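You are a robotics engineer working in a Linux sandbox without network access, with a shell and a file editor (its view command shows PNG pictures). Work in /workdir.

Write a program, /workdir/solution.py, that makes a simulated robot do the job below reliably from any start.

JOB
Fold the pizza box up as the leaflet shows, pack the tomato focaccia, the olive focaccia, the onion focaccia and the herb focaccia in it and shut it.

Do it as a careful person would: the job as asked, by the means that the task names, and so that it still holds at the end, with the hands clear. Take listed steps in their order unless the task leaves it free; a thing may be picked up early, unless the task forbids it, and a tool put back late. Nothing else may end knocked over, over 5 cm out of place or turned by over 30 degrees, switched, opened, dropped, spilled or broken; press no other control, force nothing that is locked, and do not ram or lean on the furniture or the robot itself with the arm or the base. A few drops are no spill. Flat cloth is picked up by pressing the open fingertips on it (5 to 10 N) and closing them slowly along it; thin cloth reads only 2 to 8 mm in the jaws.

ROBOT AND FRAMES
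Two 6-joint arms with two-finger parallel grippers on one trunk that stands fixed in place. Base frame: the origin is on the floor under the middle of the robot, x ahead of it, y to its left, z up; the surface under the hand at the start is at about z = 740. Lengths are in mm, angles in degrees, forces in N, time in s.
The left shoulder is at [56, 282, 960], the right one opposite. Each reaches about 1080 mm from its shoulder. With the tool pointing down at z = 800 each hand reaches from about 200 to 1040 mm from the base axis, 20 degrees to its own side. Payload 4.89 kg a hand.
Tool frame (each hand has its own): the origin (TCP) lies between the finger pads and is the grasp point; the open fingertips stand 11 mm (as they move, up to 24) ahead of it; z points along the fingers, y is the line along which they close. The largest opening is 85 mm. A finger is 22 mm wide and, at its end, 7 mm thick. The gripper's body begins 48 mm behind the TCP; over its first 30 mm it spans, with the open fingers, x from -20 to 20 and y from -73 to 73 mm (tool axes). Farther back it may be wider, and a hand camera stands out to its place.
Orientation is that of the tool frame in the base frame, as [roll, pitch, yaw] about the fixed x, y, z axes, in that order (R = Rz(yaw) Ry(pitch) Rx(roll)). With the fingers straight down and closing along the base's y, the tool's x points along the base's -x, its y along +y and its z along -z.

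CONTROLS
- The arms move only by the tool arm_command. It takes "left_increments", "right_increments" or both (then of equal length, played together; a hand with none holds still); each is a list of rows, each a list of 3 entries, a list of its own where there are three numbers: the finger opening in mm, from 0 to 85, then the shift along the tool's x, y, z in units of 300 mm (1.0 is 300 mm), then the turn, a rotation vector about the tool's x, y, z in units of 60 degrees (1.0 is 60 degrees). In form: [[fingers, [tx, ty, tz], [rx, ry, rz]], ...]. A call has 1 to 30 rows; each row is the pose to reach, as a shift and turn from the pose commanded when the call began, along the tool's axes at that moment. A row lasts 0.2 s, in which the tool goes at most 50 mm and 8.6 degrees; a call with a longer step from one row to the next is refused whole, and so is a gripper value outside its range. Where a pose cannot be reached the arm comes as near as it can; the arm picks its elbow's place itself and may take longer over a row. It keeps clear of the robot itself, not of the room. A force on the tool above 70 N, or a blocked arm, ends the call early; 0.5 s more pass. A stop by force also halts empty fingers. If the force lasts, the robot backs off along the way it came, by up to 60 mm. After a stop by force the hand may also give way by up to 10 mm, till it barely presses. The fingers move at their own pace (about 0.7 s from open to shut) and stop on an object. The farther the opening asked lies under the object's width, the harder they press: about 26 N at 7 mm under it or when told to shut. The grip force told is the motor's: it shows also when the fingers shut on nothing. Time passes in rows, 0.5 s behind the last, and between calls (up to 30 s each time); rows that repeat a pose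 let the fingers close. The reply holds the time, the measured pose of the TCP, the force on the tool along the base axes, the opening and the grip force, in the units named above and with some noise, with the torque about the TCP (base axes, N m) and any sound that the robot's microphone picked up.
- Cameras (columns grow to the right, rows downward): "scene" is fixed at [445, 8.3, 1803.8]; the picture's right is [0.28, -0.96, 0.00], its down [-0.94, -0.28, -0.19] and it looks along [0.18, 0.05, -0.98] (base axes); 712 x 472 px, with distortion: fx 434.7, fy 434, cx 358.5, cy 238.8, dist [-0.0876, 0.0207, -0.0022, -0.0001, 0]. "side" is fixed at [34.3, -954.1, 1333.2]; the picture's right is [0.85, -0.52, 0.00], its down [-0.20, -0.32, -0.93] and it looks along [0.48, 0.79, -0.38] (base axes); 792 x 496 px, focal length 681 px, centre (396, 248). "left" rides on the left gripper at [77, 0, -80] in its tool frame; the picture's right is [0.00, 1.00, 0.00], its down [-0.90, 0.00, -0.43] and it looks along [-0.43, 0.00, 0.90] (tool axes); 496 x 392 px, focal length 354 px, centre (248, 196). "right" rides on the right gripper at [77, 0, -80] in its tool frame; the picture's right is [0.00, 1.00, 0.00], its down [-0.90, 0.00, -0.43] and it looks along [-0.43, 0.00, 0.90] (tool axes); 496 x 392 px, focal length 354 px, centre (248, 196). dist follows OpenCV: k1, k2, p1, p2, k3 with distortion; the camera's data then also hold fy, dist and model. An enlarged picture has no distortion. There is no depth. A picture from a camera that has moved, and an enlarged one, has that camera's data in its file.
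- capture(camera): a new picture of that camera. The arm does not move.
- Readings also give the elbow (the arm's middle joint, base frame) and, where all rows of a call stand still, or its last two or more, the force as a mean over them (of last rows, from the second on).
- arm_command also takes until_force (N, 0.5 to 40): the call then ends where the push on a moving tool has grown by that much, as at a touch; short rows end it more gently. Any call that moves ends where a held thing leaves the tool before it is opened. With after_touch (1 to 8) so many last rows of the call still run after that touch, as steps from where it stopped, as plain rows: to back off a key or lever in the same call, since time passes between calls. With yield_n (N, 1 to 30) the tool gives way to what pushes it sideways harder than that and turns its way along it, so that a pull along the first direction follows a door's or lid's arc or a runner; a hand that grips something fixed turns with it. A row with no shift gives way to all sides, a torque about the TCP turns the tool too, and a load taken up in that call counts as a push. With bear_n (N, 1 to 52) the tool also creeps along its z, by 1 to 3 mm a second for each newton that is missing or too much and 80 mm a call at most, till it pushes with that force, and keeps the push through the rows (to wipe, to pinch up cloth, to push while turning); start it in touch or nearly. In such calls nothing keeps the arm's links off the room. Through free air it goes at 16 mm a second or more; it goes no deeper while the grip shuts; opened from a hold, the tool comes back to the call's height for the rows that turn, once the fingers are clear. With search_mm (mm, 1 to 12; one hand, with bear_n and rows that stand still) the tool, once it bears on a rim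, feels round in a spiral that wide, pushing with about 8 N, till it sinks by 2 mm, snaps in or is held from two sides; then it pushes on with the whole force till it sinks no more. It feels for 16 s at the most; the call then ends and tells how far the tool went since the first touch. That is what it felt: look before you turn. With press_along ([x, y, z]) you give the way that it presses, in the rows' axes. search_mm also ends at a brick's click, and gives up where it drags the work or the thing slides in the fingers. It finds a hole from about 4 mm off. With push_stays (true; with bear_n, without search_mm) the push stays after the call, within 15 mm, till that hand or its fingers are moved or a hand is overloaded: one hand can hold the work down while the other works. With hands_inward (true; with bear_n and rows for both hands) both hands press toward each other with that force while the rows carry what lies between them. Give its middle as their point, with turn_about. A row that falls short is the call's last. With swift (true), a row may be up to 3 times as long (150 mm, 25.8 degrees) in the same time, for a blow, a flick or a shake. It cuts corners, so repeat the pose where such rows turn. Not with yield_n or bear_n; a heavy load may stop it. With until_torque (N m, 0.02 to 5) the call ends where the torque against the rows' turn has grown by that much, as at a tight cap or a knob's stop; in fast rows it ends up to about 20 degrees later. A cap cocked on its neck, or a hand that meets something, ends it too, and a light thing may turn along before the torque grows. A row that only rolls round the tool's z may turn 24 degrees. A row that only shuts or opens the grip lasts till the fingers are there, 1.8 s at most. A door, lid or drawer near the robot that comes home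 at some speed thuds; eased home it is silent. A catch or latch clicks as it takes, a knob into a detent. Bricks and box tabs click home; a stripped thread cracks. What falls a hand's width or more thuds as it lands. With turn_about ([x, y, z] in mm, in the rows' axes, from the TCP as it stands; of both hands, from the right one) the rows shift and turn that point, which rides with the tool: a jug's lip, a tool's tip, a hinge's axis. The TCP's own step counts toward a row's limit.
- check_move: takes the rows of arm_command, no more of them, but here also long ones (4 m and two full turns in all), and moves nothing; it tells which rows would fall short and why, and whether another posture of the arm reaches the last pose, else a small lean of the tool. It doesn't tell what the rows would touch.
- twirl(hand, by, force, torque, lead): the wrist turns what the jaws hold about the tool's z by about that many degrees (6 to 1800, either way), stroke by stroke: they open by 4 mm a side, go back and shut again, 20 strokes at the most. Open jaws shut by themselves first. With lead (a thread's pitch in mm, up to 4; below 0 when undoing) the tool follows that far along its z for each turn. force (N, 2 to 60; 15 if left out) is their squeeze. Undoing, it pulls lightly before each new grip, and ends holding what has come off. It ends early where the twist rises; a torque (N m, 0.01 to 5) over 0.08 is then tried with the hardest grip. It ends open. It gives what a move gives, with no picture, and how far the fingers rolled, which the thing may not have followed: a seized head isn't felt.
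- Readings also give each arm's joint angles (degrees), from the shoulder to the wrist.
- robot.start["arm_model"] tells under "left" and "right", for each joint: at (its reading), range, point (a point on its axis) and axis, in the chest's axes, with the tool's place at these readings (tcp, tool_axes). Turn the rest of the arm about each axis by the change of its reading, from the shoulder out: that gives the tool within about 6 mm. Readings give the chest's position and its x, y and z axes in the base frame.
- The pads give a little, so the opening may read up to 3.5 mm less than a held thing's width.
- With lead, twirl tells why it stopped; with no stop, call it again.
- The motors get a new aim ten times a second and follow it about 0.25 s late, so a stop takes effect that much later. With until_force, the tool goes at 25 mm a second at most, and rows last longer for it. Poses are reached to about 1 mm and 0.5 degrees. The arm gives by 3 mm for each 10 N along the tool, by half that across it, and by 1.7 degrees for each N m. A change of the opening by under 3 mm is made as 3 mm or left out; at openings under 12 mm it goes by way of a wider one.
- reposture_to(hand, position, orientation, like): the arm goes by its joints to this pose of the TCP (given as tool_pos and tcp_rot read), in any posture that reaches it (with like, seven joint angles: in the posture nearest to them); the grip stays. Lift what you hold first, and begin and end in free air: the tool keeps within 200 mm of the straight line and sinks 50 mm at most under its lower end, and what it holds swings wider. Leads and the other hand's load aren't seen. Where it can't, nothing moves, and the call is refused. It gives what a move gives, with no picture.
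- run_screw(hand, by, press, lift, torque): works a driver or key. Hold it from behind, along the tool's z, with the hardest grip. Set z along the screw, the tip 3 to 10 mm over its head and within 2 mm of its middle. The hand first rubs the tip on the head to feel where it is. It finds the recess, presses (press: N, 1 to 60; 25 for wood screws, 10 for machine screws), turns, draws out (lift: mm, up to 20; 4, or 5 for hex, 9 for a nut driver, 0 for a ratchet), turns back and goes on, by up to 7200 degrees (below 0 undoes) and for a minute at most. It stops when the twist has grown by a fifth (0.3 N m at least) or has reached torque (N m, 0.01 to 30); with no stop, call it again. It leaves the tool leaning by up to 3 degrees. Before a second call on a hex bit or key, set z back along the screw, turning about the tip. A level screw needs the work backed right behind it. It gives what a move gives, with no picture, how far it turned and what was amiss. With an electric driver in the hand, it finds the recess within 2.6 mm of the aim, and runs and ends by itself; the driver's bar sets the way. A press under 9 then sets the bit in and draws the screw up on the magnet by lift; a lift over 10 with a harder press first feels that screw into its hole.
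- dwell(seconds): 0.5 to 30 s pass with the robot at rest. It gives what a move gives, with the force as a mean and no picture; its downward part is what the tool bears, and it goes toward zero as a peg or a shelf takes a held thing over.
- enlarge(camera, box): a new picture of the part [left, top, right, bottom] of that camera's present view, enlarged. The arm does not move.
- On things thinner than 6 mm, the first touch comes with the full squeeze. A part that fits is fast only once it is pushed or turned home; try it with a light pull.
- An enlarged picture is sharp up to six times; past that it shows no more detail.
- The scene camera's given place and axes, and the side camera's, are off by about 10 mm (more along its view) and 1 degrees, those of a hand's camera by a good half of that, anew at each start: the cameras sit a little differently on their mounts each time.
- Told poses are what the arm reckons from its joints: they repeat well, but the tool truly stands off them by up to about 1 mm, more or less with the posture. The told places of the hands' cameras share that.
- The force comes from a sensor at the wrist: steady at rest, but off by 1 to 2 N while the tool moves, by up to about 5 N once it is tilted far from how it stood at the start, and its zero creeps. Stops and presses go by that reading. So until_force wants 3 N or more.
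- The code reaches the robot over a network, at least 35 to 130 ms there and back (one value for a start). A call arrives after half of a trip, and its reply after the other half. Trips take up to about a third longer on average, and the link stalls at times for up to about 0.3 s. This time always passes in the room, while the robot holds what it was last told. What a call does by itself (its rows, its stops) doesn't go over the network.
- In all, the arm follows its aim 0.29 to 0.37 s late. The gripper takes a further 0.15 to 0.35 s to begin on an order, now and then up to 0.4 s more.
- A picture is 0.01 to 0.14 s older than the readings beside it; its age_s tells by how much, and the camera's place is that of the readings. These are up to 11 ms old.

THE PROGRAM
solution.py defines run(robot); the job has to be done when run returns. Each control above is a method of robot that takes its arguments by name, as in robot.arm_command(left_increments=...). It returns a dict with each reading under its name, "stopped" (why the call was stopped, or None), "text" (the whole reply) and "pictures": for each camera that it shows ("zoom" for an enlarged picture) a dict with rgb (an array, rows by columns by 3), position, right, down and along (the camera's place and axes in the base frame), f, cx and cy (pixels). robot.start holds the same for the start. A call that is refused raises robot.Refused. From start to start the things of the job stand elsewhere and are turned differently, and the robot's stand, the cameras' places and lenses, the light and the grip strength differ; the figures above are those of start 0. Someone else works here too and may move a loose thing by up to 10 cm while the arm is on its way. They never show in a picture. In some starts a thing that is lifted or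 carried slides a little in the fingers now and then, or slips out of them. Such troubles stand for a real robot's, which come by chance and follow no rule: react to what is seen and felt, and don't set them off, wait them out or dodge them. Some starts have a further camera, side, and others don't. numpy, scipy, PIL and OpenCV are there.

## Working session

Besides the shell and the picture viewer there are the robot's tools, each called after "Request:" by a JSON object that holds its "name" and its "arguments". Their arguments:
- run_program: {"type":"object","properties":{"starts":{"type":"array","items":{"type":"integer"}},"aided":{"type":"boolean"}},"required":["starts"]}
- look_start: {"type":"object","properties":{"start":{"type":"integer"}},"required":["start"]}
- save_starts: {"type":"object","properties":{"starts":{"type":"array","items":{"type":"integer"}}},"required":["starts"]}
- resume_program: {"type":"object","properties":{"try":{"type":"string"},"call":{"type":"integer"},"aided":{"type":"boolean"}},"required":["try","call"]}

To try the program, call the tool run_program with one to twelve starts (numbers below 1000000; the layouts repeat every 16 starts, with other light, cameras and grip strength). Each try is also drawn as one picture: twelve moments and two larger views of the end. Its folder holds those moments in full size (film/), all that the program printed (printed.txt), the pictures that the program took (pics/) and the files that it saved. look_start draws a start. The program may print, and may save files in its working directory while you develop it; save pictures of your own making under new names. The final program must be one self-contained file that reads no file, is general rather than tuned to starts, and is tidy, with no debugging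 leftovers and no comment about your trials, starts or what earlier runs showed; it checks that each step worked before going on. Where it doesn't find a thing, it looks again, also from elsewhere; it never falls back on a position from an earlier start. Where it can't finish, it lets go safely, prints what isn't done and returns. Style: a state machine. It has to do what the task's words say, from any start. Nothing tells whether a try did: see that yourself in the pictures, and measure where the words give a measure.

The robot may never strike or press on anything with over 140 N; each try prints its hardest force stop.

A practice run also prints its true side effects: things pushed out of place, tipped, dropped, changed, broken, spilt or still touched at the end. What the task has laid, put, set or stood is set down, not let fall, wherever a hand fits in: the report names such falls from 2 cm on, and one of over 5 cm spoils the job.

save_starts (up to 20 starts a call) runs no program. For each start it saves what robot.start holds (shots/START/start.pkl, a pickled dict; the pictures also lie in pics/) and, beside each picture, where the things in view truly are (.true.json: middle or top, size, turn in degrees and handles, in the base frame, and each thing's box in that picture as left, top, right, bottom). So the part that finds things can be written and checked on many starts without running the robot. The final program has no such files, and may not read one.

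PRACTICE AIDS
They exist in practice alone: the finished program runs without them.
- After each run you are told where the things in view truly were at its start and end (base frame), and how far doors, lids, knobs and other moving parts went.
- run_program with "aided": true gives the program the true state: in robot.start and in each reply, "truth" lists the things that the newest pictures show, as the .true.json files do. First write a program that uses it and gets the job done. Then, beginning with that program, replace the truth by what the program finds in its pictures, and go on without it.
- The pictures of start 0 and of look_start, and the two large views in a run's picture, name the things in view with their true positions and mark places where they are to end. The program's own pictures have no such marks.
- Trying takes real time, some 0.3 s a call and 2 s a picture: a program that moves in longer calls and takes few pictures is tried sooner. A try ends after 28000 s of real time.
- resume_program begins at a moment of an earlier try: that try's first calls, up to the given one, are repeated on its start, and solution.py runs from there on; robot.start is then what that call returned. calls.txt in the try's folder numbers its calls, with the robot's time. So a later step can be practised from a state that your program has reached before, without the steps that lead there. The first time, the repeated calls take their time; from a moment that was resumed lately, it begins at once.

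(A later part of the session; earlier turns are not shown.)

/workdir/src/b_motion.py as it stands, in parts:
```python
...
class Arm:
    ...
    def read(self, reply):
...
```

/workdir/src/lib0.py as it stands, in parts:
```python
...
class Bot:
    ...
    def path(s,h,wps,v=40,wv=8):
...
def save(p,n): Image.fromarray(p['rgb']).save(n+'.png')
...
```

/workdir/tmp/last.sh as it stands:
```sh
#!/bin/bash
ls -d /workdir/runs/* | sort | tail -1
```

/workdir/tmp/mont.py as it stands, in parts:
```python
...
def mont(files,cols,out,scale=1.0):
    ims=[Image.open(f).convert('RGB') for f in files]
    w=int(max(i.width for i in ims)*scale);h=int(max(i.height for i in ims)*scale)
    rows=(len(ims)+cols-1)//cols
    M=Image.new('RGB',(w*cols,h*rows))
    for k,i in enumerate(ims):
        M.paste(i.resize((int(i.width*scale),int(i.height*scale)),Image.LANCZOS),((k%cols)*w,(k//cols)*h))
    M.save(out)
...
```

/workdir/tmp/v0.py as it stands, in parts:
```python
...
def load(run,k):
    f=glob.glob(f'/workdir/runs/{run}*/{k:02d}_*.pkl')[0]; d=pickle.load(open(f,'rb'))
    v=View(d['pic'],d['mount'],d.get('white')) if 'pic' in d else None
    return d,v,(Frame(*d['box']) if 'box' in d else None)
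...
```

```bash
cd /workdir && sed -n 1,420p src/d_job.py
```

```text
# ---------------------------------------------------------------------------- working the card

HOLD_N, EDGE_N = 45.0, 20.0
CLEAR = 130.0               # fingertips at this height pass over the open box
WALL = 51.0                 # the height of the folded walls


class Crease:
    """A panel's hinge in the box frame: a point of it, the way the flat panel runs from it,
    the panel's width, and the way it starts to fold."""

    def __init__(self, point, out, width, up=EZ):
        self.point, self.out, self.width, self.up = vec(*point), out, width, up

    def along(self, angle):
        return self.out * cos(angle) + self.up * sin(angle)

    def back(self, angle):
        """The normal of the face that is pushed."""
        return self.out * sin(angle) - self.up * cos(angle)

    def face(self, angle, reach):
        return self.point + self.along(angle) * reach + self.back(angle) * CARD / 2

    def touch(self, angle, reach, rot):
        """Where the shut fingertips are when they touch the panel at that angle."""
        return touching(self.face(angle, reach), self.back(angle), rot)


def touching(point, normal, rot):
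    """Where the middle of the fingertips is when their end touches a face at that point."""
    lead = np.clip((rot.T @ normal)[:2] / 0.05, -1, 1) * TIP_HALF
    return point + rot[:, :2] @ lead


def lid_crease(wall):
    return Crease(vec(0, 96.5, 1.5) + 48 * vec(0, cos(wall), sin(wall)), EY, 183)


class Hands:
    """The hands' moves on the box, all given in the box frame."""

    def __init__(self, robot):
        self.body = Body(robot)
        self.left, self.right = self.body.left, self.body.right
        self.box = None

    def pose(self, tip, rot, width=0.0):
        """The waypoint for the fingertips at a place and in an attitude."""
        rot = self.box.axes @ rot
        return self.box.world(tip) - tip_reach(width) * rot[:, 2], rot, width

    def tip(self, arm):
        return self.box.local(arm.pos + tip_reach(arm.aim_width) * arm.rot[:, 2])

    def rise(self, arm, height=CLEAR):
        lift = TABLE + height - (arm.pos + tip_reach(arm.aim_width) * arm.rot[:, 2])[2]
        if lift > 2:
            self.body.move(arm, (arm.aim_pos + lift * EZ, arm.aim_rot, arm.aim_width))

    def travel(self, arm, tip, rot, width=0.0, height=CLEAR):
        """Goes over everything to the place, or above it."""
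        self.rise(arm, height)
        self.body.move(arm, self.pose(vec(tip[0], tip[1], max(height, tip[2])), rot, width))

    def approach(self, arm, tip, rot, width=0.0, height=CLEAR):
        """Goes above the place, then down to it, feeling its way at the last."""
        self.travel(arm, tip, rot, width, height)
        if height - tip[2] > 80:
            self.body.move(arm, self.pose(vec(tip[0], tip[1], tip[2] + 60), rot, width))
        self.body.move(arm, self.pose(tip, rot, width), step=15, until_force=7)
        arm.tare()

    def stand_back(self, arm):
        if arm is self.left and self.tip(arm)[1] < 340:
            self.travel(arm, vec(-20, 370, 160), attitude(-45), arm.aim_width)
        if arm is self.right and self.tip(arm)[1] > -170:
            self.travel(arm, vec(-20, -200, 160), attitude(45), arm.aim_width)

    def pin(self, arm, spot, rot, force=HOLD_N, top=CARD):
        """Pins the card to the table with one hand, unless it does so already."""
        if not arm.holding or norm(self.tip(arm)[:2] - spot) > 15:
            self.stand_back(self.left if arm is self.right else self.right)
            self.approach(arm, vec(*spot, top + 9), rot)
        if arm.force[2] < 0.7 * force and not self.body.press(arm, force, -EZ, push_stays=True):
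            raise Trouble("the holding hand found nothing to press on")

    def lever(self, arm, crease, angle, force):
        """Presses toward a crease and swings round it, so that the friction carries the panel up.
        Tells whether the panel is still on the finger."""
        out, start = self.box.axes @ crease.out, self.tip(arm)
        while arm.force @ out < 0.88 * force:
            if (start - self.tip(arm)) @ crease.out > 10:
                return arm.force @ out > 2
            more = np.clip((force - arm.force @ out) / 2.2, 1.5, 5)
            self.body.move(arm, (arm.aim_pos - more * out, arm.aim_rot, 0.0), step=5)
        arc = [self.box.axes @ (crease.along(a) - crease.out) * crease.width + 3 * EZ - out
               for a in np.linspace(0, angle, int(angle * crease.width / 290) + 1)[1:]]
        self.body.play({arm: [(arm.aim_pos + shift, arm.aim_rot, 0.0) for shift in arc]})
        return arm.force @ out > 2

    def beside(self, crease, rot):
        """Where the fingertips stand on the table next to a flat panel's edge."""
        return touching(crease.point + crease.out * (crease.width + 8), crease.out, rot) * vec(1, 1, 0)

    def pry(self, arm, crease, angle, rot):
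        """Lifts a flat panel by its edge, with the finger that stands beside it."""
        start = self.beside(crease, rot)
        for _ in range(3):
            self.body.move(arm, self.pose(start - 4 * EZ, rot), self.pose(start - 11 * crease.out - 4 * EZ, rot), step=5)
            held = self.lever(arm, crease, angle, EDGE_N)
            dbg(self, 'pried', held)
            if held:
                return
            self.let_down(arm, crease, rot)
        raise Trouble("a panel would not lift")

    def let_down(self, arm, crease, rot):
        """Draws the finger back from a lifted panel."""
        self.body.move(arm, self.pose(self.beside(crease, rot) + EZ * max(4, 0.6 * self.tip(arm)[2]), rot), step=10)

    def sweep(self, crease, rot):
        """The waypoints by which an upright finger pushes a panel up to 90 degrees."""
        tips = [touching(crease.face(angle, crease.width), crease.out, rot) - crease.out * 3 - EZ * 11
                for angle in range(20, 91, 10)]
        return [self.pose(tip, rot) for tip in [self.beside(crease, rot) + 1.5 * EZ] + tips]

    def settle(self, arm, waypoint, seconds=8):
        """Makes up for the arm's give, then keeps the crease bent so that it takes a set."""
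        for _ in range(2):
            miss = waypoint[0] - arm.pos
            if norm(miss) > 1:
                self.body.move(arm, (arm.aim_pos + miss, *waypoint[1:]), step=3)
        self.body.wait(seconds)

    def raise_panel(self, arm, crease, now, angle, aside=0.0):
        """Folds a panel over from where it stands now. A flat one is first pried up; the finger
        then works aside from there along Y, clear of the holding hand."""
        rot = attitude()
        self.approach(arm, self.beside(crease, rot) + (now >= 12) * aside * EY + 8 * EZ, rot, height=75)
        if now < 12:
            self.pry(arm, crease, 36, rot)
            self.let_down(arm, crease, rot)
        crease = Crease(crease.point + aside * EY, crease.out, crease.width)
        sweep = self.sweep(crease, rot)
        if angle > 125:
            over = self.pose(crease.face(angle, crease.width), rot)
        else:
            over = self.pose(crease.touch(angle, crease.width - 11, rot), rot)
        self.body.move(arm, *sweep, over, step=10)
        self.settle(arm, over)
        dbg(self, 'over', angle)
        self.body.move(arm, sweep[-1], sweep[-3] if angle > 125 else sweep[3], step=14)

    def fold_ear(self, arm, side, end, angle):
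        """Pushes an ear round its upright crease; end is 1 at the back and -1 at the front."""
        crease, rot = Crease((92.5 * side, 93.2 * end, 22), end * EY, 56, up=-side * EX), attitude(0, 28, -90 * end)

        def pushed(to, give=0.7):
            return self.pose(touching(crease.face(to, 42) - give * crease.back(to), crease.back(to), rot), rot)

        self.approach(arm, touching(crease.point + crease.out * 36 + 22 * side * EX, side * EX, rot), rot, height=75)
        self.body.move(arm, *[pushed(a) for a in np.r_[0:angle:12, angle]], step=12)
        self.settle(arm, pushed(angle, 0))
        dbg(self, 'ear over', angle)
        self.body.move(arm, *[pushed(a) for a in np.arange(angle - 15, 65, -15)], step=12)

    def lift_front(self):
        """Pries the whole front up, which breaks the crease at the front wall's top, bends that
        crease on, takes a deeper hold and raises the front wall."""
        arm, rot, whole = self.right, attitude(90), Crease((0, -96.5, 1.5), -EY, 102)
        self.approach(arm, self.beside(whole, rot) + 8 * EZ, rot, height=75)
        self.pry(arm, whole, 27, rot)
        stroke = [(-176, 42), (-176, 14), (-167, 30), (-157, 42), (-146, 50), (-133, 55)]
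        self.body.move(arm, *[self.pose(vec(0, y, z), rot) for y, z in stroke], step=6)
        dbg(self, 'lifted')
        self.body.wait(3)
        self.body.move(arm, self.pose(vec(0, -160, 50), rot), self.pose(vec(0, -215, 50), rot), step=14)

    def straddle(self, inner, lean, width):
        """The waypoint with the gripping edge of the right hand's inner fingertip at (Y, Z)."""
        middle = vec(0, *inner) - width / 2 * vec(0, cos(lean), sin(lean))
        return self.pose(middle, attitude(0, lean, 90), width)

    def roll_front(self):
        """Rolls the front over the ears with one finger and comes down astride the wall."""
        arm = self.right
        self.approach(arm, vec(0, -225, 22), attitude(), 0.0)
        self.body.move(arm, self.straddle((-210, 22), 25, 40), step=14)
        arc = [(-185, 30), (-165, 48), (-135, 68), (-110, 78), (-95, 81), (-83, 78), (-72, 71), (-65, 62), (-62, 51)]
        self.body.move(arm, *[self.straddle(point, 25, 40) for point in arc], step=8)
        dbg(self, 'rolled')
        down = ((40, 20), (30, 10), (22, 0))
        self.body.move(arm, *[self.straddle((-62.3, z), lean, 36 / cos(lean)) for z, lean in down], step=4)
        dbg(self, 'astride')
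        self.body.move(arm, *[self.pose(vec(0, -85, 20), attitude(), 27)] * 2, step=4)

    def latch_front(self):
        """The right hand pinches the inner wall's foot over its slots; the left one presses on
        the wall's top, and the tabs click home as the pinch eases."""
        left, right, aslant = self.left, self.right, attitude(0, 28, 0)
        for y, width in ((-85.5, 27), (-90.5, 14), (-93.6, 0)):
            self.body.move(right, *[self.pose(vec(-35, y, 11), aslant, width)] * 2, step=5)
            dbg(self, 'pinch', right.width, right.grip)
        if 8 < right.width < 11:
            self.approach(left, vec(60, -92, WALL + 13), attitude(-45), height=80)
            for force in (24, 30, 36, 44):
                self.body.press(left, force, -EZ, push_stays=True)
                for width in (0, 14):
                    self.body.set_width(right, width)
                    dbg(self, 'pressed', force, right.width, self.tip(left))
                if self.body.clicks >= 2:
                    break
        self.body.move(right, *[self.pose(vec(-35, -93, 14), aslant, 45)] * 4)
        self.travel(right, vec(-35, -200, 90), aslant, 45, 90)

    def wing_pose(self, wall, lid, width, back=0.0):
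        """The left hand at the near wing, with the back wall and the lid at these angles."""
        rot = attitude(-90, 48 - (wall + lid), -90)
        grip = lid_crease(wall).point + turn(EX, wall + lid) @ vec(-87, 127, 21)
        return self.pose(grip + (12 - back) * rot[:, 2], rot, width)

    def raise_back(self, now):
        """Takes the lid by a wing and creases the back wall with it."""
        arm = self.left
        self.rise(arm)
        self.body.move(arm, self.wing_pose(now, 0, 26, 120))
        self.body.move(arm, self.wing_pose(now, 0, 26, 50))
        self.body.move(arm, self.wing_pose(now, 0, 26), step=15, until_force=7)
        self.body.set_width(arm, 0)
        dbg(self, 'gripped', arm.width, arm.grip)
        if not 1.5 < arm.width < 7:
            raise Trouble("the wing is not in the fingers")
        self.body.move(arm, *[self.wing_pose(a, 0, 0) for a in np.arange(now, 90, 6)], self.wing_pose(92, 2, 0), step=20)
        self.body.wait(8)
        dbg(self, 'held')
        self.body.move(arm, *[self.wing_pose(a, 0, 0) for a in range(84, 53, -6)], step=20)
        self.body.set_width(arm, 26)
        self.body.move(arm, self.wing_pose(54, 0, 26, 90), step=25)

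    def lid_pose(self, wall, lid, reach, lean, width):
        """The left hand with its front finger on the lid's outer face."""
        panel, across = lid_crease(wall), vec(0, cos(lean), -sin(lean))
        offset = width / 2 + (6.5 if across @ panel.back(wall + lid) > 0 else 0)
        return self.pose(panel.face(wall + lid, reach) + across * offset, attitude(0, lean, -90), width)

    def flap_pose(self, lid, flap, reach):
        """The right hand's fingertips on the flap's outer face."""
        panel, rot = lid_crease(90), attitude(0, 30, 90)
        crease = Crease(panel.point + panel.along(90 + lid) * panel.width, EY, 40)
        return self.pose(crease.touch(90 + lid + flap, reach, rot), rot)

    def lower_lid(self, now):
        """Pushes the lid over from behind while the right hand holds the front wall. The rear
        finger then backs the lid, as the right hand tucks the flap in, and the front one presses it home."""
        left, right, move = self.left, self.right, self.body.move
        under = min(22, now - 12)
        move(left, self.lid_pose(50, 0, 300, 68, 0), *[self.lid_pose(under, 0, r, 68, 0) for r in (270, 215, 165)])
        up = [(40, 0, 160, 66), (58, 4, 140, 63), (75, 8, 120, 59), (90, 12, 100, 55)]
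        move(left, *[self.lid_pose(*step, 0) for step in up], step=15)
        move(left, self.lid_pose(90, 24, 125, 52, 85))
        move(left, *[self.lid_pose(90, *step, 85) for step in [(34, 110, 46), (44, 96, 40), (52, 86, 35)]], step=12)
        dbg(self, 'half')
        self.rise(right, 64)
        move(right, self.pose(vec(0, -150, 80), attitude(0, 30, 90)), step=25)
        move(left, *[self.lid_pose(90, *step, 85) for step in [(62, 76, 29), (70, 73, 25), (74, 78, 25)]], step=6)
        dbg(self, 'low')
        move(right, *[self.flap_pose(74, a, 30) for a in (35, 50, 65, 80, 95, 111)], step=8)
        dbg(self, 'tucked', shot=True)
        steps = [(76, 29, 77.3), (78, 26, 76.7), (80, 22, 76.2), (81, 20, 76)]
        self.body.play({left: [self.lid_pose(90, a, reach, 25, 85) for a, _, reach in steps],
                        right: [self.flap_pose(a, 111, reach) for a, reach, _ in steps]})
        dbg(self, 'entered', shot=True)
        move(right, *[self.pose(tip, attitude(0, 30, 90)) for tip in (vec(0, -105, 66), vec(0, -160, 110))], step=15)
        move(left, *[self.lid_pose(90, a, 75, 25, 85) for a in (86, 90, 92)], step=4)
        self.body.wait(8)
        dbg(self, 'down', shot=True)
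        move(left, *[(left.aim_pos + shift, left.aim_rot, 85) for shift in (vec(0, 4, 10), vec(0, 20, 120))], step=10)


# ---------------------------------------------------------------------------- the job

SIDES, WINGS = [("side", NEAR), ("side", FAR)], [("wing", NEAR), ("wing", FAR)]
BACK_EARS, FRONT_EARS = [("back ear", FAR), ("back ear", NEAR)], [("front ear", NEAR), ("front ear", FAR)]
FRONT = ["front wall", "wall top", "inner wall"]
SLOTS = dict(zip(KINDS, [(39, 38), (-39, 38), (39, -28), (-39, -28)]))
GRIP, GAPE = 43.0, 62.0     # the openings that hold a piece and that pass over it
WORK_Y = 90.0               # both hands reach all of the box best with its base here


class Job(Hands):
    """The states of the job. Each looks, does one thing if it is still to be done,
    and returns the state that comes next."""

    def __init__(self, robot):
        super().__init__(robot)
        self.angles, self.mounts, self.whites = {}, {}, {}
        self.scene_error = np.zeros(3)
        self.edge, self.things = None, np.zeros((0, 3))
        self.pieces, self.packed, self.carried = {}, [], None

    # ------------------------------------------------------------------------ looking

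    def view(self, arm):
        self.body.play({arm: arm.stay(1)})
        return View(self.body.look(arm.side), self.mounts.get(arm.side), self.whites.get(arm.side))

    def scene(self):
        view = View(self.body.look("scene"))
        view.mount = np.r_[view.axes @ self.scene_error, 0, 0, 0]
        return view

    def park(self, arm):
        """Takes a hand out of the scene camera's way."""
        self.rise(arm, 230)
        self.body.move(arm, (vec(400, 470 if arm is self.left else -470, 1010), attitude(), arm.aim_width))

    def see(self, arm, y, loose=(), height=166):
        """Measures the box's place and the loose creases with a hand above that Y."""
        rot = attitude(-90 if arm is self.left else 90)
        for attempt in range(4):
            self.travel(arm, vec(0, y, height + 40 * (attempt // 2)), rot, 85.0, min(height, CLEAR))
            view = self.view(arm)
            box, angles = self.box, dict(self.angles)
            if attempt:
                box = search_box(view if attempt < 3 else self.scene(), box, angles, 120, 30)[0]
            for names in [loose] if loose == FRONT[:2] else [[name] for name in loose]:
                angles = guess_angles(view, box, angles, names)
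            box, angles, count, share = fit_box([view], box, angles, loose)
            dbg_see(self, view, box, angles, loose, count, share)
            if count > 50 and share > 0.5:
                moved = norm(box.origin - self.box.origin)
                self.box, self.angles = box, angles
                if moved < 25:
                    return view
        raise Trouble("the box does not look as it should")

    def look_round(self):
        """Notes where the board and the food lie."""
        view = self.scene()
        blobs = blobs_on_table(view, view.bread | view.board, TABLE + BOARD, self.edge)
        points = np.vstack([self.things] + [blob[::3] for blob in blobs if len(blob) > 60])
        self.things = points[self.gaps(self.box, points) > 0]

    def gaps(self, box, points):
        """How far points lie from the ground that the box covers in that place."""
        local = box.local(points)[:, :2]
        return np.min([outside_by(local, corners[:, :2]) for corners in folded(self.angles)], 0)

    # ------------------------------------------------------------------------ getting ready

    def survey(self):
        for arm in (self.left, self.right):
            self.park(arm)
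        view = self.scene()
        self.box, score, _ = search_box(view, Frame((750, 130, TABLE), 0), {}, 340, 40)
        self.box = fit_box([view], self.box, {}, reaches=(4, 2))[0]
        self.edge = find_edge(view, self.box)
        if score < 0.6 or self.edge is None:
            raise Trouble("the flat box and the table's edge are not to be seen")
        return self.calibrate

    def calibrate(self):
        """Finds how the hands' cameras sit, from three views of the blank each."""
        stand, views = Frame((min(self.box.origin[0], 700), self.box.origin[1], TABLE), 0), {}
        places = {self.right: [((-70, -20, 270), 0), ((0, -130, 240), 90), ((0, -50, 170), 90)],
                  self.left: [((-70, 120, 270), 0), ((0, 230, 240), -90), ((0, 90, 170), -90)]}
        for arm in places:
            pictures = []
            for place, spin in places[arm]:
                self.body.move(arm, (stand.world(place), attitude(spin), 85.0))
                pictures.append(self.body.look(arm.side))
            self.whites[arm.side] = stone_colour(pictures)
            views[arm.side] = [View(picture, None, self.whites[arm.side]) for picture in pictures]
            if arm is self.right:
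                self.park(arm)
        start = search_box(views[LEFT][0], self.box, {}, 60, 5)[0]
        mounts, box, share = fit_mounts(views, start)
        dbg_cal(self, views, mounts, box, share)
        if share < 0.6:
            return self.survey
        view = self.scene()
        error = box.origin - fit_box([view], search_box(view, box, {}, 60, 5)[0], {}, reaches=(4, 2))[0].origin
        self.mounts, self.box = mounts, box
        self.scene_error, self.edge = self.scene_error + error, self.edge + error[0]
        return self.place_blank

    def work_place(self, room):
        """The best place for the box: near the table's edge, with that room at its front."""
        least = min(15.0, self.gaps(self.box, self.things).min(initial=1e3) - 2)
        for y in np.arange(WORK_Y, WORK_Y + 300, 5):
            goal = Frame((self.edge + 110, y, TABLE), 0)
            shares = np.linspace(0.125, 1, 8)
            way = [Frame(self.box.origin + f * (goal.origin - self.box.origin), self.box.yaw) for f in shares]
            way += [Frame(goal.origin, (1 - f) * self.box.yaw) for f in shares]
            x, ahead = np.abs(goal.local(self.things)[:, :2]).T
            if not np.any((x < 70) & (ahead < room)) and all(np.all(self.gaps(box, self.things) > least) for box in way):
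                return goal
        raise Trouble("there is no room for the box")

    def was_moved(self):
        """Whether the scene camera shows the box elsewhere than it was last seen."""
        found, score, score_here = search_box(self.scene(), self.box, self.angles, 120, 20)
        dbg(self, 'moved?', score, score_here, found.origin - self.box.origin)
        if score > score_here + 0.12 and norm(found.origin - self.box.origin) > 15:
            self.box = found
            return True
        return False

    def drag(self, shift, y):
        """Drags the box by two fingertips pressed on it at that Y."""
        arm = self.left
        self.stand_back(self.right)
        self.approach(arm, vec(0, y, CARD + 9), attitude(0, 15, 0), 85.0)
        if self.was_moved():
            return
        if not self.body.press(arm, 12, -EZ):
            raise Trouble("the dragging hand found nothing to press on")
        self.body.bear(arm, 12, -EZ, arm.rows([(arm.aim_pos + shift * (1 + 3 / norm(shift)), arm.aim_rot, 85.0)], 10))
        self.box = Frame(self.box.origin + shift, self.box.yaw)
```

```bash
cd /workdir && sed -n 420,640p src/d_job.py; cat src/e_run.py src/dev.py src/x_main.py; cat tmp/lg.sh
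```

```text
        self.box = Frame(self.box.origin + shift, self.box.yaw)

    def swivel(self):
        """Turns the blank square about a light pin, by pushing on the edge of a wing."""
        arm, pivot, side = self.left, vec(0, -10, 0), NEAR if self.box.yaw > 0 else FAR
        self.pin(self.right, pivot[:2], attitude(0, 35, 90), 7)
        edge = vec((127 + TIP_HALF[0]) * side, 250, 0)
        self.approach(arm, edge + vec(12 * side, 0, 9), attitude(), height=75)
        way, centre = [self.pose(edge + 12 * side * EX, attitude())], self.box.world(pivot)
        for yaw in np.linspace(self.box.yaw, 0, 5):
            self.box = Frame(centre - turn(EZ, yaw) @ pivot, yaw)
            way.append(self.pose(edge, attitude()))
        self.body.move(arm, *way, self.pose(edge + vec(10 * side, 0, 10), attitude()), step=6)

    def misplaced(self, room):
        """The shift that takes the box to its work place, unless it is about there."""
        self.look_round()
        shift = self.work_place(room).origin - self.box.origin
        dbg(self, 'goal', self.box.origin + shift, shift, self.box.yaw)
        return None if -14 < shift[0] < 7 and -20 < shift[1] < 10 else shift

    def place_blank(self):
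        self.see(self.left, 93)
        shift = self.misplaced(265)
        if shift is not None:
            self.drag(shift, 40)
        elif abs(self.box.yaw) > 3:
            self.swivel()
        else:
            return self.fold_sides
        return self.place_blank

    # ------------------------------------------------------------------------ folding

    def fold_sides(self):
        self.pin(self.right, (0, -10), attitude(0, 35, 90))
        self.see(self.left, 93, SIDES)
        for name in SIDES:
            if self.angles[name] < 60:
                crease = Crease((91.5 * name[1], -10, 1.5), name[1] * EX, 48.5)
                self.raise_panel(self.left, crease, self.angles[name], 141, 35)
                self.angles[name] = 80
                return self.fold_sides
        return self.fold_back_ears

    def fold_back_ears(self):
        self.pin(self.right, (0, -10), attitude(0, 35, 90))
        self.see(self.left, 93, SIDES + BACK_EARS)
        for name in BACK_EARS:
            if self.angles[name] < 70:
                self.fold_ear(self.left, name[1], 1, 152)
                self.angles[name] = 87
                return self.fold_back_ears
        return self.fold_front_ears

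    def fold_front_ears(self):
        self.pin(self.left, (0, 30), attitude(0, 35, -90))
        self.see(self.right, -93, SIDES + FRONT_EARS)
        for name in FRONT_EARS:
            if self.angles[name] < 70:
                self.fold_ear(self.right, name[1], -1, 146)
                self.angles[name] = 85
                return self.fold_front_ears
        return self.fold_front

    def fold_front(self):
        self.pin(self.left, (0, 30), attitude(0, 35, -90))
        self.see(self.right, -138, FRONT[:2])
        if self.angles["front wall"] + self.angles["wall top"] < 30:
            self.lift_front()
            self.angles.update({"front wall": 23, "wall top": 29})
            return self.fold_front
        self.roll_front()
        self.latch_front()
        self.pin(self.left, (0, 30), attitude(0, 35, -90))
        self.angles.update({name: 90 for name in FRONT + SIDES + FRONT_EARS})
        self.see(self.right, -93, ["front wall"])
        if self.angles["front wall"] < 80:
            self.angles.update({"wall top": 32, "inner wall": 68})
            return self.fold_front
        self.angles["front wall"] = 90
        return self.shift_box

    def shift_box(self):
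        self.stand_back(self.right)
        self.see(self.left, 93)
        shift = self.misplaced(135)
        if shift is None:
            return self.fold_lid_edges
        self.drag(shift, 220)
        return self.shift_box

    def fold_lid_edges(self):
        self.pin(self.right, (0, 205), attitude(-8, 40, 82))
        self.see(self.left, 330, WINGS + ["flap"])
        for name in WINGS:
            if self.angles[name] < 84:
                crease = Crease((87 * name[1], 212, 1.5), name[1] * EX, 40)
                self.raise_panel(self.left, crease, self.angles[name], 156, 55)
                self.angles[name] = 92
                return self.fold_lid_edges
        if self.angles["flap"] < 48:
            self.raise_panel(self.left, Crease((0, 327.5, 1.5), EY, 40), self.angles["flap"], 98)
            self.angles["flap"] = 62
            return self.fold_lid_edges
        return self.fold_back

    def fold_back(self):
        self.pin(self.right, (45, 36), attitude(0, 35, 90))
        self.see(self.left, 340, ["back wall"], 260)
        if self.angles["back wall"] > 24:
            return self.find_piece
        self.raise_back(self.angles["back wall"])
        self.angles["back wall"] = 35
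        return self.fold_back

    # ------------------------------------------------------------------------ packing

    def grasp_attitude(self, piece):
        """The most upright attitude, with the jaws across the piece, in which the right hand reaches it."""
        out = heading(piece.origin - self.right.points[0])
        leans = grid(np.arange(-25, 26, 5), np.arange(-20, 21, 5))
        options = []
        for yaw in out + wrap(piece.yaw - out, 180) + vec(0, 180, -180):
            if abs(yaw - out) < 125:
                options += [(abs(along) + 3 * abs(across) + abs(yaw - out) / 30, yaw, along, across) for along, across in leans]
        for _, yaw, along, across in sorted(options):
            rot = turn(EZ, yaw) @ attitude(0, np.hypot(along, across), heading((along, across)))
            if all(self.right.slack(piece.origin + z * EZ - TIP * rot[:, 2], rot) > 2 for z in (0, 80)):
                return rot, yaw, along
        raise Trouble("a piece lies out of reach")

    def hover(self, piece):
        """Looks at a piece from close above, and notes all the pieces in view."""
        rot = self.grasp_attitude(piece)[0]
        self.rise(self.right, 100)
        self.body.move(self.right, (piece.origin + 100 * EZ - tip_reach(GAPE) * rot[:, 2], rot, GAPE))
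        view = self.view(self.right)
        seen = find_pieces(view, TABLE + BOARD)
        for kind, found in find_pieces(view, TABLE).items():
            if kind in seen and not on_board(view, seen[kind]):
                seen[kind] = found
        dbg_pieces(self, view, seen)
        self.pieces.update(seen)
        return seen

    def wanted(self):
        return next(kind for kind in KINDS if kind not in self.packed)

    def find_piece(self):
        kind = self.wanted()
        self.rise(self.right)
        if kind in self.pieces and kind in self.hover(self.pieces.pop(kind)):
            return self.pick_piece
        self.park(self.right)
        view = self.scene()
        blobs = [blob for blob in blobs_on_table(view, view.bread, TABLE + 25, self.edge) if len(blob) > 60]
        for blob in sorted(blobs, key=lambda blob: blob[:, 0].mean()):
            if self.gaps(self.box, blob).mean() > 0:
                if kind in self.hover(Frame((*blob.mean(0)[:2], TABLE + BOARD), 0)):
                    return self.pick_piece
        raise Trouble(f"the {kind} focaccia is not to be seen")

    def pick_piece(self):
        arm, kind = self.right, self.wanted()
        before = self.pieces[kind]
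        piece = self.hover(before).get(kind)
        if piece is None:
            return self.find_piece
        if norm(piece.origin - before.origin) > 12 or abs(wrap(piece.yaw - before.yaw, 180)) > 12:
            return self.pick_piece
        rot, yaw, along = self.grasp_attitude(piece)
        low = piece.origin + (4 + 31 * abs(rot[2, 1]) + 11 * abs(rot[2, 0])) * EZ - tip_reach(GAPE) * rot[:, 2]
        self.body.move(arm, (low + 40 * EZ, rot, GAPE))
        self.body.move(arm, (low, rot, GAPE), step=10, until_force=4)
        self.body.play({arm: arm.stay(3, 52) + arm.stay(3, GRIP)})
        dbg(self, 'gripped', arm.width, arm.grip)
        self.carried = Frame(piece.origin - low, yaw), along
        self.body.move(arm, (low + 15 * EZ, rot, GRIP), (low + 65 * EZ, rot, GRIP), step=15)
        return self.put_piece

    def put_piece(self):
        arm, kind = self.right, self.wanted()
        held, along = self.carried
        rot = attitude(0, along, 0)
        over = self.pose(vec(*SLOTS[kind], 80), rot, GRIP)
        self.body.move(arm, over, step=30)
        view = self.view(arm)
        foot = arm.pos[2] + held.origin[2]
        seen = find_pieces(view, foot)
        dbg_pieces(self, view, seen)
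        piece = seen[kind]
        off = self.box.world(vec(*SLOTS[kind], CARD)) - piece.origin
        self.body.move(arm, (arm.aim_pos + off * vec(1, 1, 0), *over[1:]))
        self.body.move(arm, (arm.aim_pos + off[2] * EZ, *over[1:]), step=10, until_force=4)
        dbg(self, 'set', arm.width, arm.grip)
        self.body.play({arm: arm.stay(4, 55)})
        self.rise(arm, 80)
        self.carried = None
        view = self.see(arm, -93)
        dbg_pieces(self, view, find_pieces(view, TABLE + CARD))
        self.packed.append(kind)
        return self.find_piece if len(self.packed) < 4 else self.shut

    # ------------------------------------------------------------------------ shutting

    def shut(self):
        self.pin(self.right, (0, -88), attitude(0, 40, 90), 20, WALL + 4)
        self.lower_lid(self.angles["back wall"])
        self.angles.update({"back wall": 90, "lid": 90, "flap": 90})
        self.stand_back(self.left)
        self.body.wait(10)
        dbg_end(self)
        return None


def run(robot):
    job = Job(robot)
    state = job.survey
    while state:
        state = state()
from PIL import Image
import pickle,traceback,time
np.set_printoptions(precision=1,suppress=True,linewidth=200)
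LOG=open('log.txt','w')
def log(*a): print(*a,file=LOG,flush=True)
TRUTH={}
SHOT=[0]; PK=[0]
VERBOSE=[True]
class Spy:
    def __init__(s,r): s.r=r; s.start=r.start; s.n=0; s.Refused=r.Refused; s.t=0; s.aided='truth' in r.start; s.take(r.start)
    def take(s,r):
        for t in r.get('truth',[]) or []: TRUTH[t['name']]=t
        s.t=r.get('t',s.t)
        if r.get('heard'): log('   HEARD',r['heard'])
        for l in r.get('text','').split('\n'):
            if 'short' in l: log('   TEXT',l[:160])
        if r.get('stopped'): log('   STOP',r['stopped'][:110])
    def __getattr__(s,n):
        f=getattr(s.r,n)
        def g(*a,**k):
            r=f(*a,**k); s.n+=1; s.take(r); return r
        return g
ABBR={'left side':'nS','right side':'fS','left back ear':'nB','right back ear':'fB','left front ear':'nF','right front ear':'fF','front wall':'FW','wall top':'WT','inner wall':'IW','left lid wing':'nW','right lid wing':'fW','lid flap':'FL','back wall':'BW','lid':'LID'}
MINE={('side',-1):'nS',('side',1):'fS',('back ear',-1):'nB',('back ear',1):'fB',('front ear',-1):'nF',('front ear',1):'fF','front wall':'FW','wall top':'WT','inner wall':'IW',('wing',-1):'nW',('wing',1):'fW','flap':'FL','back wall':'BW','lid':'LID'}
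SEEN={}
def true_box():
    b=TRUTH['pizza box']; c=np.array(b['centre'])
    return Frame((c[0],c[1],740),b['yaw'])
def true_angles(): return {ABBR[k[10:]]:t['now'] for k,t in TRUTH.items() if 'now' in t}
def changes():
    ch={k:v for k,v in true_angles().items() if abs(v-SEEN.get(k,0))>1.5}; SEEN.update(ch)
    return ' '.join(f'{k}={v:.0f}' for k,v in ch.items())
CAMS={}
FOCUS=[vec(0,-60,40),110]
def zoom_on(job,cam,centre,half):
    if cam not in CAMS: CAMS[cam]=job.body.look(cam)
    p=CAMS[cam]
    d=centre-np.array(p['position']); z=d@p['along']
    u=p['cx']+p['f']*(d@p['right'])/z; v=p['cy']+p['f']*(d@p['down'])/z; r=half*p['f']/z
    H,W=p['rgb'].shape[:2]
    return job.body.look(cam,[max(0,u-r*1.5),max(0,v-r),min(W,u+r*1.5),min(H,v+r)])
def dbg(job,*a,shot=False):
    R=job.body.robot; n=R.n
    if shot and VERBOSE[0]:
        p=zoom_on(job,'side',job.box.world(FOCUS[0]),FOCUS[1]); Image.fromarray(p['rgb']).save(f'shot{SHOT[0]:02d}.png'); SHOT[0]+=1
    if R.aided and VERBOSE[0]: job.body.look('side')
    hs=[]
    for arm in(job.left,job.right):
        if not arm.holding and job.tip(arm)[2]<125: hs+=[arm.side[0].upper(),job.tip(arm),'F',arm.force@job.box.axes]
    log(f' #{n}',*[round(x,1) if isinstance(x,float) else x for x in a],'|',changes(),'|',*hs)
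def dump(tag,**k):
    pickle.dump(dict(truth=dict(TRUTH),**k),open(f'{PK[0]:02d}_{tag}.pkl','wb')); PK[0]+=1; return PK[0]-1
def side_of(job,view): return min((job.left,job.right),key=lambda a:norm(a.pos-view.picture['position'])).side
def dbg_see(job,view,box,angles,loose,count,share):
    R=job.body.robot; n=R.n
    k=dump('see',pic=view.picture,mount=view.mount,white=job.whites.get(side_of(job,view)),box=(job.box.origin,job.box.yaw),angles=job.angles,loose=loose)
    e=[]
    if R.aided:
        tb=true_box(); e=['err',(box.origin-tb.origin)[:2],round(box.yaw-tb.yaw,1)]
    T=true_angles()
    log(f' #{n} see{k}',count,round(share,2),'moved',job.box.local(box.origin)[:2],round(box.yaw-job.box.yaw,1),*e,*[f'{MINE[x]}={angles[x]:.0f}'+(f'({T.get(MINE[x],0):.0f})' if R.aided else '') for x in loose],'|',changes())
def dbg_cal(job,views,mounts,box,share):
    dump('cal',pics={s:[v.picture for v in views[s]] for s in views},box=(job.box.origin,job.box.yaw))
    log(' cal',mounts,box.origin,round(box.yaw,1),round(share,2),*([TRUTH['pizza box']['centre'],TRUTH['pizza box']['yaw']] if job.body.robot.aided else []))
def dbg_pieces(job,view,seen):
    k=dump('pcs',pic=view.picture,mount=view.mount,white=job.whites.get(side_of(job,view)),box=(job.box.origin,job.box.yaw),angles=job.angles); o=[]
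    for n,p in seen.items():
        t=TRUTH.get(f'{n} focaccia')
        o+=[n,p.origin,round(p.yaw)]+(['err',p.origin+[0,0,10.5]-t['centre'],round(wrap(p.yaw-t['yaw'],180)),'tilt',t['tilt'],';'] if t else [])
    log(f' #{job.body.robot.n} pcs{k}',*o)
def dbg_end(job):
    for tip,rot in((vec(0,-93,166),attitude(90)),(vec(-230,0,60),attitude(0,35,0)),(vec(0,-230,60),attitude(90,35,90))):
        job.travel(job.right,tip,rot,85.0); job.body.move(job.right,job.pose(tip,rot,85.0)); v=job.view(job.right)
        dump('end',pic=v.picture,mount=v.mount,white=job.whites.get('right'),box=(job.box.origin,job.box.yaw),angles=job.angles)
    dbg(job,'end',shot=True); job.rise(job.right,200)
def snapshot(job,state):
    d={k:v for k,v in job.__dict__.items() if k not in('body','left','right')}
    def pack(v):
        if isinstance(v,Frame): return ('F',v.origin,v.yaw)
        if isinstance(v,dict): return {k:pack(x) for k,x in v.items()}
        if isinstance(v,tuple): return tuple(map(pack,v))
        return v
    n=job.body.robot.n+OFFSET[0]
    pickle.dump((state.__name__,pack(d),job.body.clicks,[(a.aim_width,a.holding) for a in(job.left,job.right)]),open(f'state{n:04d}.pk','wb'))
    log(f'== {state.__name__} @{n} t={job.body.robot.t:.0f}')
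OFFSET=[0]
def restore(job,blob):
    name,d,job.body.clicks,arms=pickle.loads(blob)
    def un(v):
        if isinstance(v,tuple) and len(v)==3 and isinstance(v[0],str) and v[0]=='F': return Frame(v[1],v[2])
        if isinstance(v,dict): return {k:un(x) for k,x in v.items()}
        if isinstance(v,tuple): return tuple(map(un,v))
        return v
    job.__dict__.update(un(d))
    for a,(w,h) in zip((job.left,job.right),arms): a.aim_width,a.holding=w,h
    return getattr(job,name)
RESUME=None; STOP_AT=None
def run(robot):
    job=Job(Spy(robot)); state=job.survey
    if RESUME: OFFSET[0]=RESUME[0]; state=restore(job,RESUME[1])
    from collections import Counter; visits=Counter()
    try:
        while state:
            snapshot(job,state); visits[state.__name__]+=1
            if visits[state.__name__]>9 or state.__name__==STOP_AT: break
            state=state()
    except Exception: log(traceback.format_exc()[-700:])
#!/bin/bash
D=${1:-$(/workdir/tmp/last.sh)}; sed -E 's/array//g; s/np.float64//g; s/[][(),]/ /g; s/ +/ /g' $D/log.txt
```

```bash
cd /workdir; ls runs | tail -20; cat tmp/v0.py; cat tmp/mont.py
```

```text
031_start0
032_start2
033_start2
034_start2
035_start1
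035_start2
035_start8
036_start2
036_start4
036_start6
037_start6
038_start6
039_start6
040_start6
041_start6
042_start6
043_start2
044_start6
045_start6
046_start6
import sys,json,glob,pickle,time
for f in('a_head','b_motion','c_vision'): exec(open(f'/workdir/src/{f}.py').read())
from PIL import Image
np.set_printoptions(precision=1,suppress=True,linewidth=200)
def truth(i):
    T={}
    for f in glob.glob(f'/workdir/shots/{i}/pics/*.true.json'):
        for t in json.load(open(f))['things']: T[t['name']]=t
    return T
def draw(view,box,angles,reach=3,s=2):
    im=cv2.resize(view.picture['rgb'],None,fx=s,fy=s,interpolation=cv2.INTER_CUBIC).copy()
    for c in folded(angles):
        h=cv2.convexHull((view.project(box.world(c))*s*16-8).astype(np.int32)); cv2.polylines(im,[h],True,(0,0,255),1,cv2.LINE_AA,4)
    o=Outline(view,box,angles,reach)
    for p,m in zip(o.found,o.misses(box,angles)): cv2.circle(im,tuple((p*s*16-8).astype(int)),24,(0,255,0) if abs(m)<1 else (255,0,0),-1,cv2.LINE_AA,4)
    return im
def load(run,k):
    f=glob.glob(f'/workdir/runs/{run}*/{k:02d}_*.pkl')[0]; d=pickle.load(open(f,'rb'))
    v=View(d['pic'],d['mount'],d.get('white')) if 'pic' in d else None
    return d,v,(Frame(*d['box']) if 'box' in d else None)
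LONG={('side',-1):'left side',('side',1):'right side',('back ear',-1):'left back ear',('back ear',1):'right back ear',('front ear',-1):'left front ear',('front ear',1):'right front ear',('wing',-1):'left lid wing',('wing',1):'right lid wing','flap':'lid flap'}
def tangles(d): return {n:d['truth']['pizza box '+LONG.get(n,n)]['now'] for n in PANELS if 'pizza box '+str(LONG.get(n,n)) in d['truth']}
def tbox(d): b=d['truth']['pizza box']; return Frame((*b['centre'][:2],740),b['yaw'])
def grey(a,s=2): return cv2.resize(np.repeat((np.clip(a,0,1)*255).astype(np.uint8)[...,None],3,2),None,fx=s,fy=s)
import sys
from PIL import Image
def mont(files,cols,out,scale=1.0):
    ims=[Image.open(f).convert('RGB') for f in files]
    w=int(max(i.width for i in ims)*scale);h=int(max(i.height for i in ims)*scale)
    rows=(len(ims)+cols-1)//cols
    M=Image.new('RGB',(w*cols,h*rows))
    for k,i in enumerate(ims):
        M.paste(i.resize((int(i.width*scale),int(i.height*scale)),Image.LANCZOS),((k%cols)*w,(k//cols)*h))
    M.save(out)
if __name__=='__main__':
    mont(sys.argv[4:],int(sys.argv[1]),sys.argv[3],float(sys.argv[2]))
```

```bash
cd /workdir && tmp/lg.sh runs/043_start2 | sed -n '/find_piece/,$p' | cut -c1-330; ls runs/043_start2 | tr '\n' ' '; python3 - <<'E'
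exec(open('tmp/v0.py').read())
fs=[]
for k in range(14,28):
    try: d,v,b=load('043_start2',k)
    except Exception as e: continue
    Image.fromarray(v.picture['rgb']).save(f'tmp/p{k}.png'); fs.append(f'tmp/p{k}.png')
sys.path.insert(0,'tmp'); import mont
mont.mont(fs,4,'tmp/m.png',0.9); print(fs)
E
```

```text
== find_piece @348 t=668
 #200 pcs14 tomato 766.1 -357.8 750. 155 err 1.1 -2.8 0.5 0 tilt 0 ; olive 798.4 -279.9 750. 149 err 3.4 0.1 0.5 0 tilt 0 ; onion 845.5 -209.6 750. 155 err 5.5 4.4 0.5 0 tilt 0 ; None 882.3 -134.2 750. 149
== pick_piece @355 t=681
 #203 pcs15 olive 800.2 -277.6 750. 148 err 5.2 2.4 0.5 -1 tilt 0 ; tomato 767.8 -355.6 750. 155 err 2.8 -0.6 0.5 0 tilt 0 ;
 #206 gripped 44.4 2.4 | | R 15.7 -452.4 10.8 F -0.7 0.4 -0.7 
== put_piece @363 t=692
 #211 pcs16 tomato 786.6 135.6 818.9 1 err 5.6 0.6 0.4 0 tilt 0 ;
 #213 set 44.4 3.0 | | R 35.6 38.2 3.4 F -1.4 0. -0.3 
 #220 see17 223 0.82 moved -2.1 -4. -0.4 err -0.6 -2. -0.7 | 
 #220 pcs18 tomato 780. 141.3 743. 0 err 1. 6.3 0.5 -1 tilt 0 ;
== find_piece @375 t=711
 #223 pcs19 olive 798. -281.7 750. 149 err 3. -1.7 0.5 0 tilt 0 ; onion 845.3 -211.7 750. 155 err 5.3 2.3 0.5 0 tilt 0 ;
== pick_piece @378 t=717
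 #226 pcs20 olive 798. -281.5 750. 149 err 3. -1.5 0.5 0 tilt 0 ; onion 845.3 -211.6 750. 155 err 5.3 2.4 0.5 0 tilt 0 ;
 #229 gripped 44.4 3.1 | | R 52.7 -374.4 10. F -0.2 1.7 -0.3 
== put_piece @386 t=728
 #234 pcs21 olive 706.8 131.1 818.7 180 err 3.8 0.1 0.2 0 tilt 0 ;
 #236 set 44.4 1.7 | | R -40.2 37.8 3.4 F -0.9 1.2 -2.3 
 #243 see22 219 0.81 moved -0.3 0.2 0.0 err -0.9 -1.7 -0.7 | 
 #243 pcs23 olive 699.5 135.7 743. 180 err -1.5 4.7 0.5 0 tilt 0 ; tomato 780.2 140.7 743. 0 err 1.2 5.7 0.5 -1 tilt 0 ;
== find_piece @398 t=746
 #246 pcs24 herb 875.2 -136.7 750. 149 err 4.2 2.3 0.5 0 tilt 0 ; onion 842.9 -214.7 750. 155 err 2.9 -0.7 0.5 0 tilt 0 ;
== pick_piece @401 t=752
 #249 pcs25 herb 875.6 -136.6 750. 149 err 4.6 2.4 0.5 0 tilt 0 ; onion 842.7 -214.5 750. 155 err 2.7 -0.5 0.5 0 tilt 0 ;
 #252 gripped 43.9 2.7 | | R 97.7 -308.8 10.3 F -0.6 0.7 -0.7 
== put_piece @409 t=763
 #257 pcs26 olive 705. 96.6 819.6 -94 err 4. -34.4 77.1 86 tilt 0 ; tomato 740.8 99.3 819.6 0 err -38.2 -35.7 77.1 -1 tilt 0 ;
Traceback most recent call last :
 File "solution.py" line 1394 in run
 state=state 
 File "solution.py" line 1266 in put_piece
 piece = seen kind 
 ~~~~^^^^^^
KeyError: 'onion'

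00_see.pkl 01_see.pkl 02_see.pkl 03_see.pkl 04_see.pkl 05_see.pkl 06_see.pkl 07_see.pkl 08_see.pkl 09_see.pkl 10_see.pkl 11_see.pkl 12_see.pkl 13_see.pkl 14_pcs.pkl 15_pcs.pkl 16_pcs.pkl 17_see.pkl 18_pcs.pkl 19_pcs.pkl 20_pcs.pkl 21_pcs.pkl 22_see.pkl 23_pcs.pkl 24_pcs.pkl 25_pcs.pkl 26_pcs.pkl calls.txt film film.png log.txt pics printed.txt solution.py state0155.pk state0170.pk state0188.pk state0212.pk state0216.pk state0239.pk state0243.pk state0257.pk state0263.pk state0283.pk state0305.pk state0321.pk state0325.pk state0345.pk state0348.pk state0355.pk state0363.pk state0375.pk state0378.pk state0386.pk state0398.pk state0401.pk state0409.pk ['tmp/p14.png', 'tmp/p15.png', 'tmp/p16.png', 'tmp/p17.png', 'tmp/p18.png', 'tmp/p19.png', 'tmp/p20.png', 'tmp/p21.png', 'tmp/p22.png', 'tmp/p23.png', 'tmp/p24.png', 'tmp/p25.png', 'tmp/p26.png']
```

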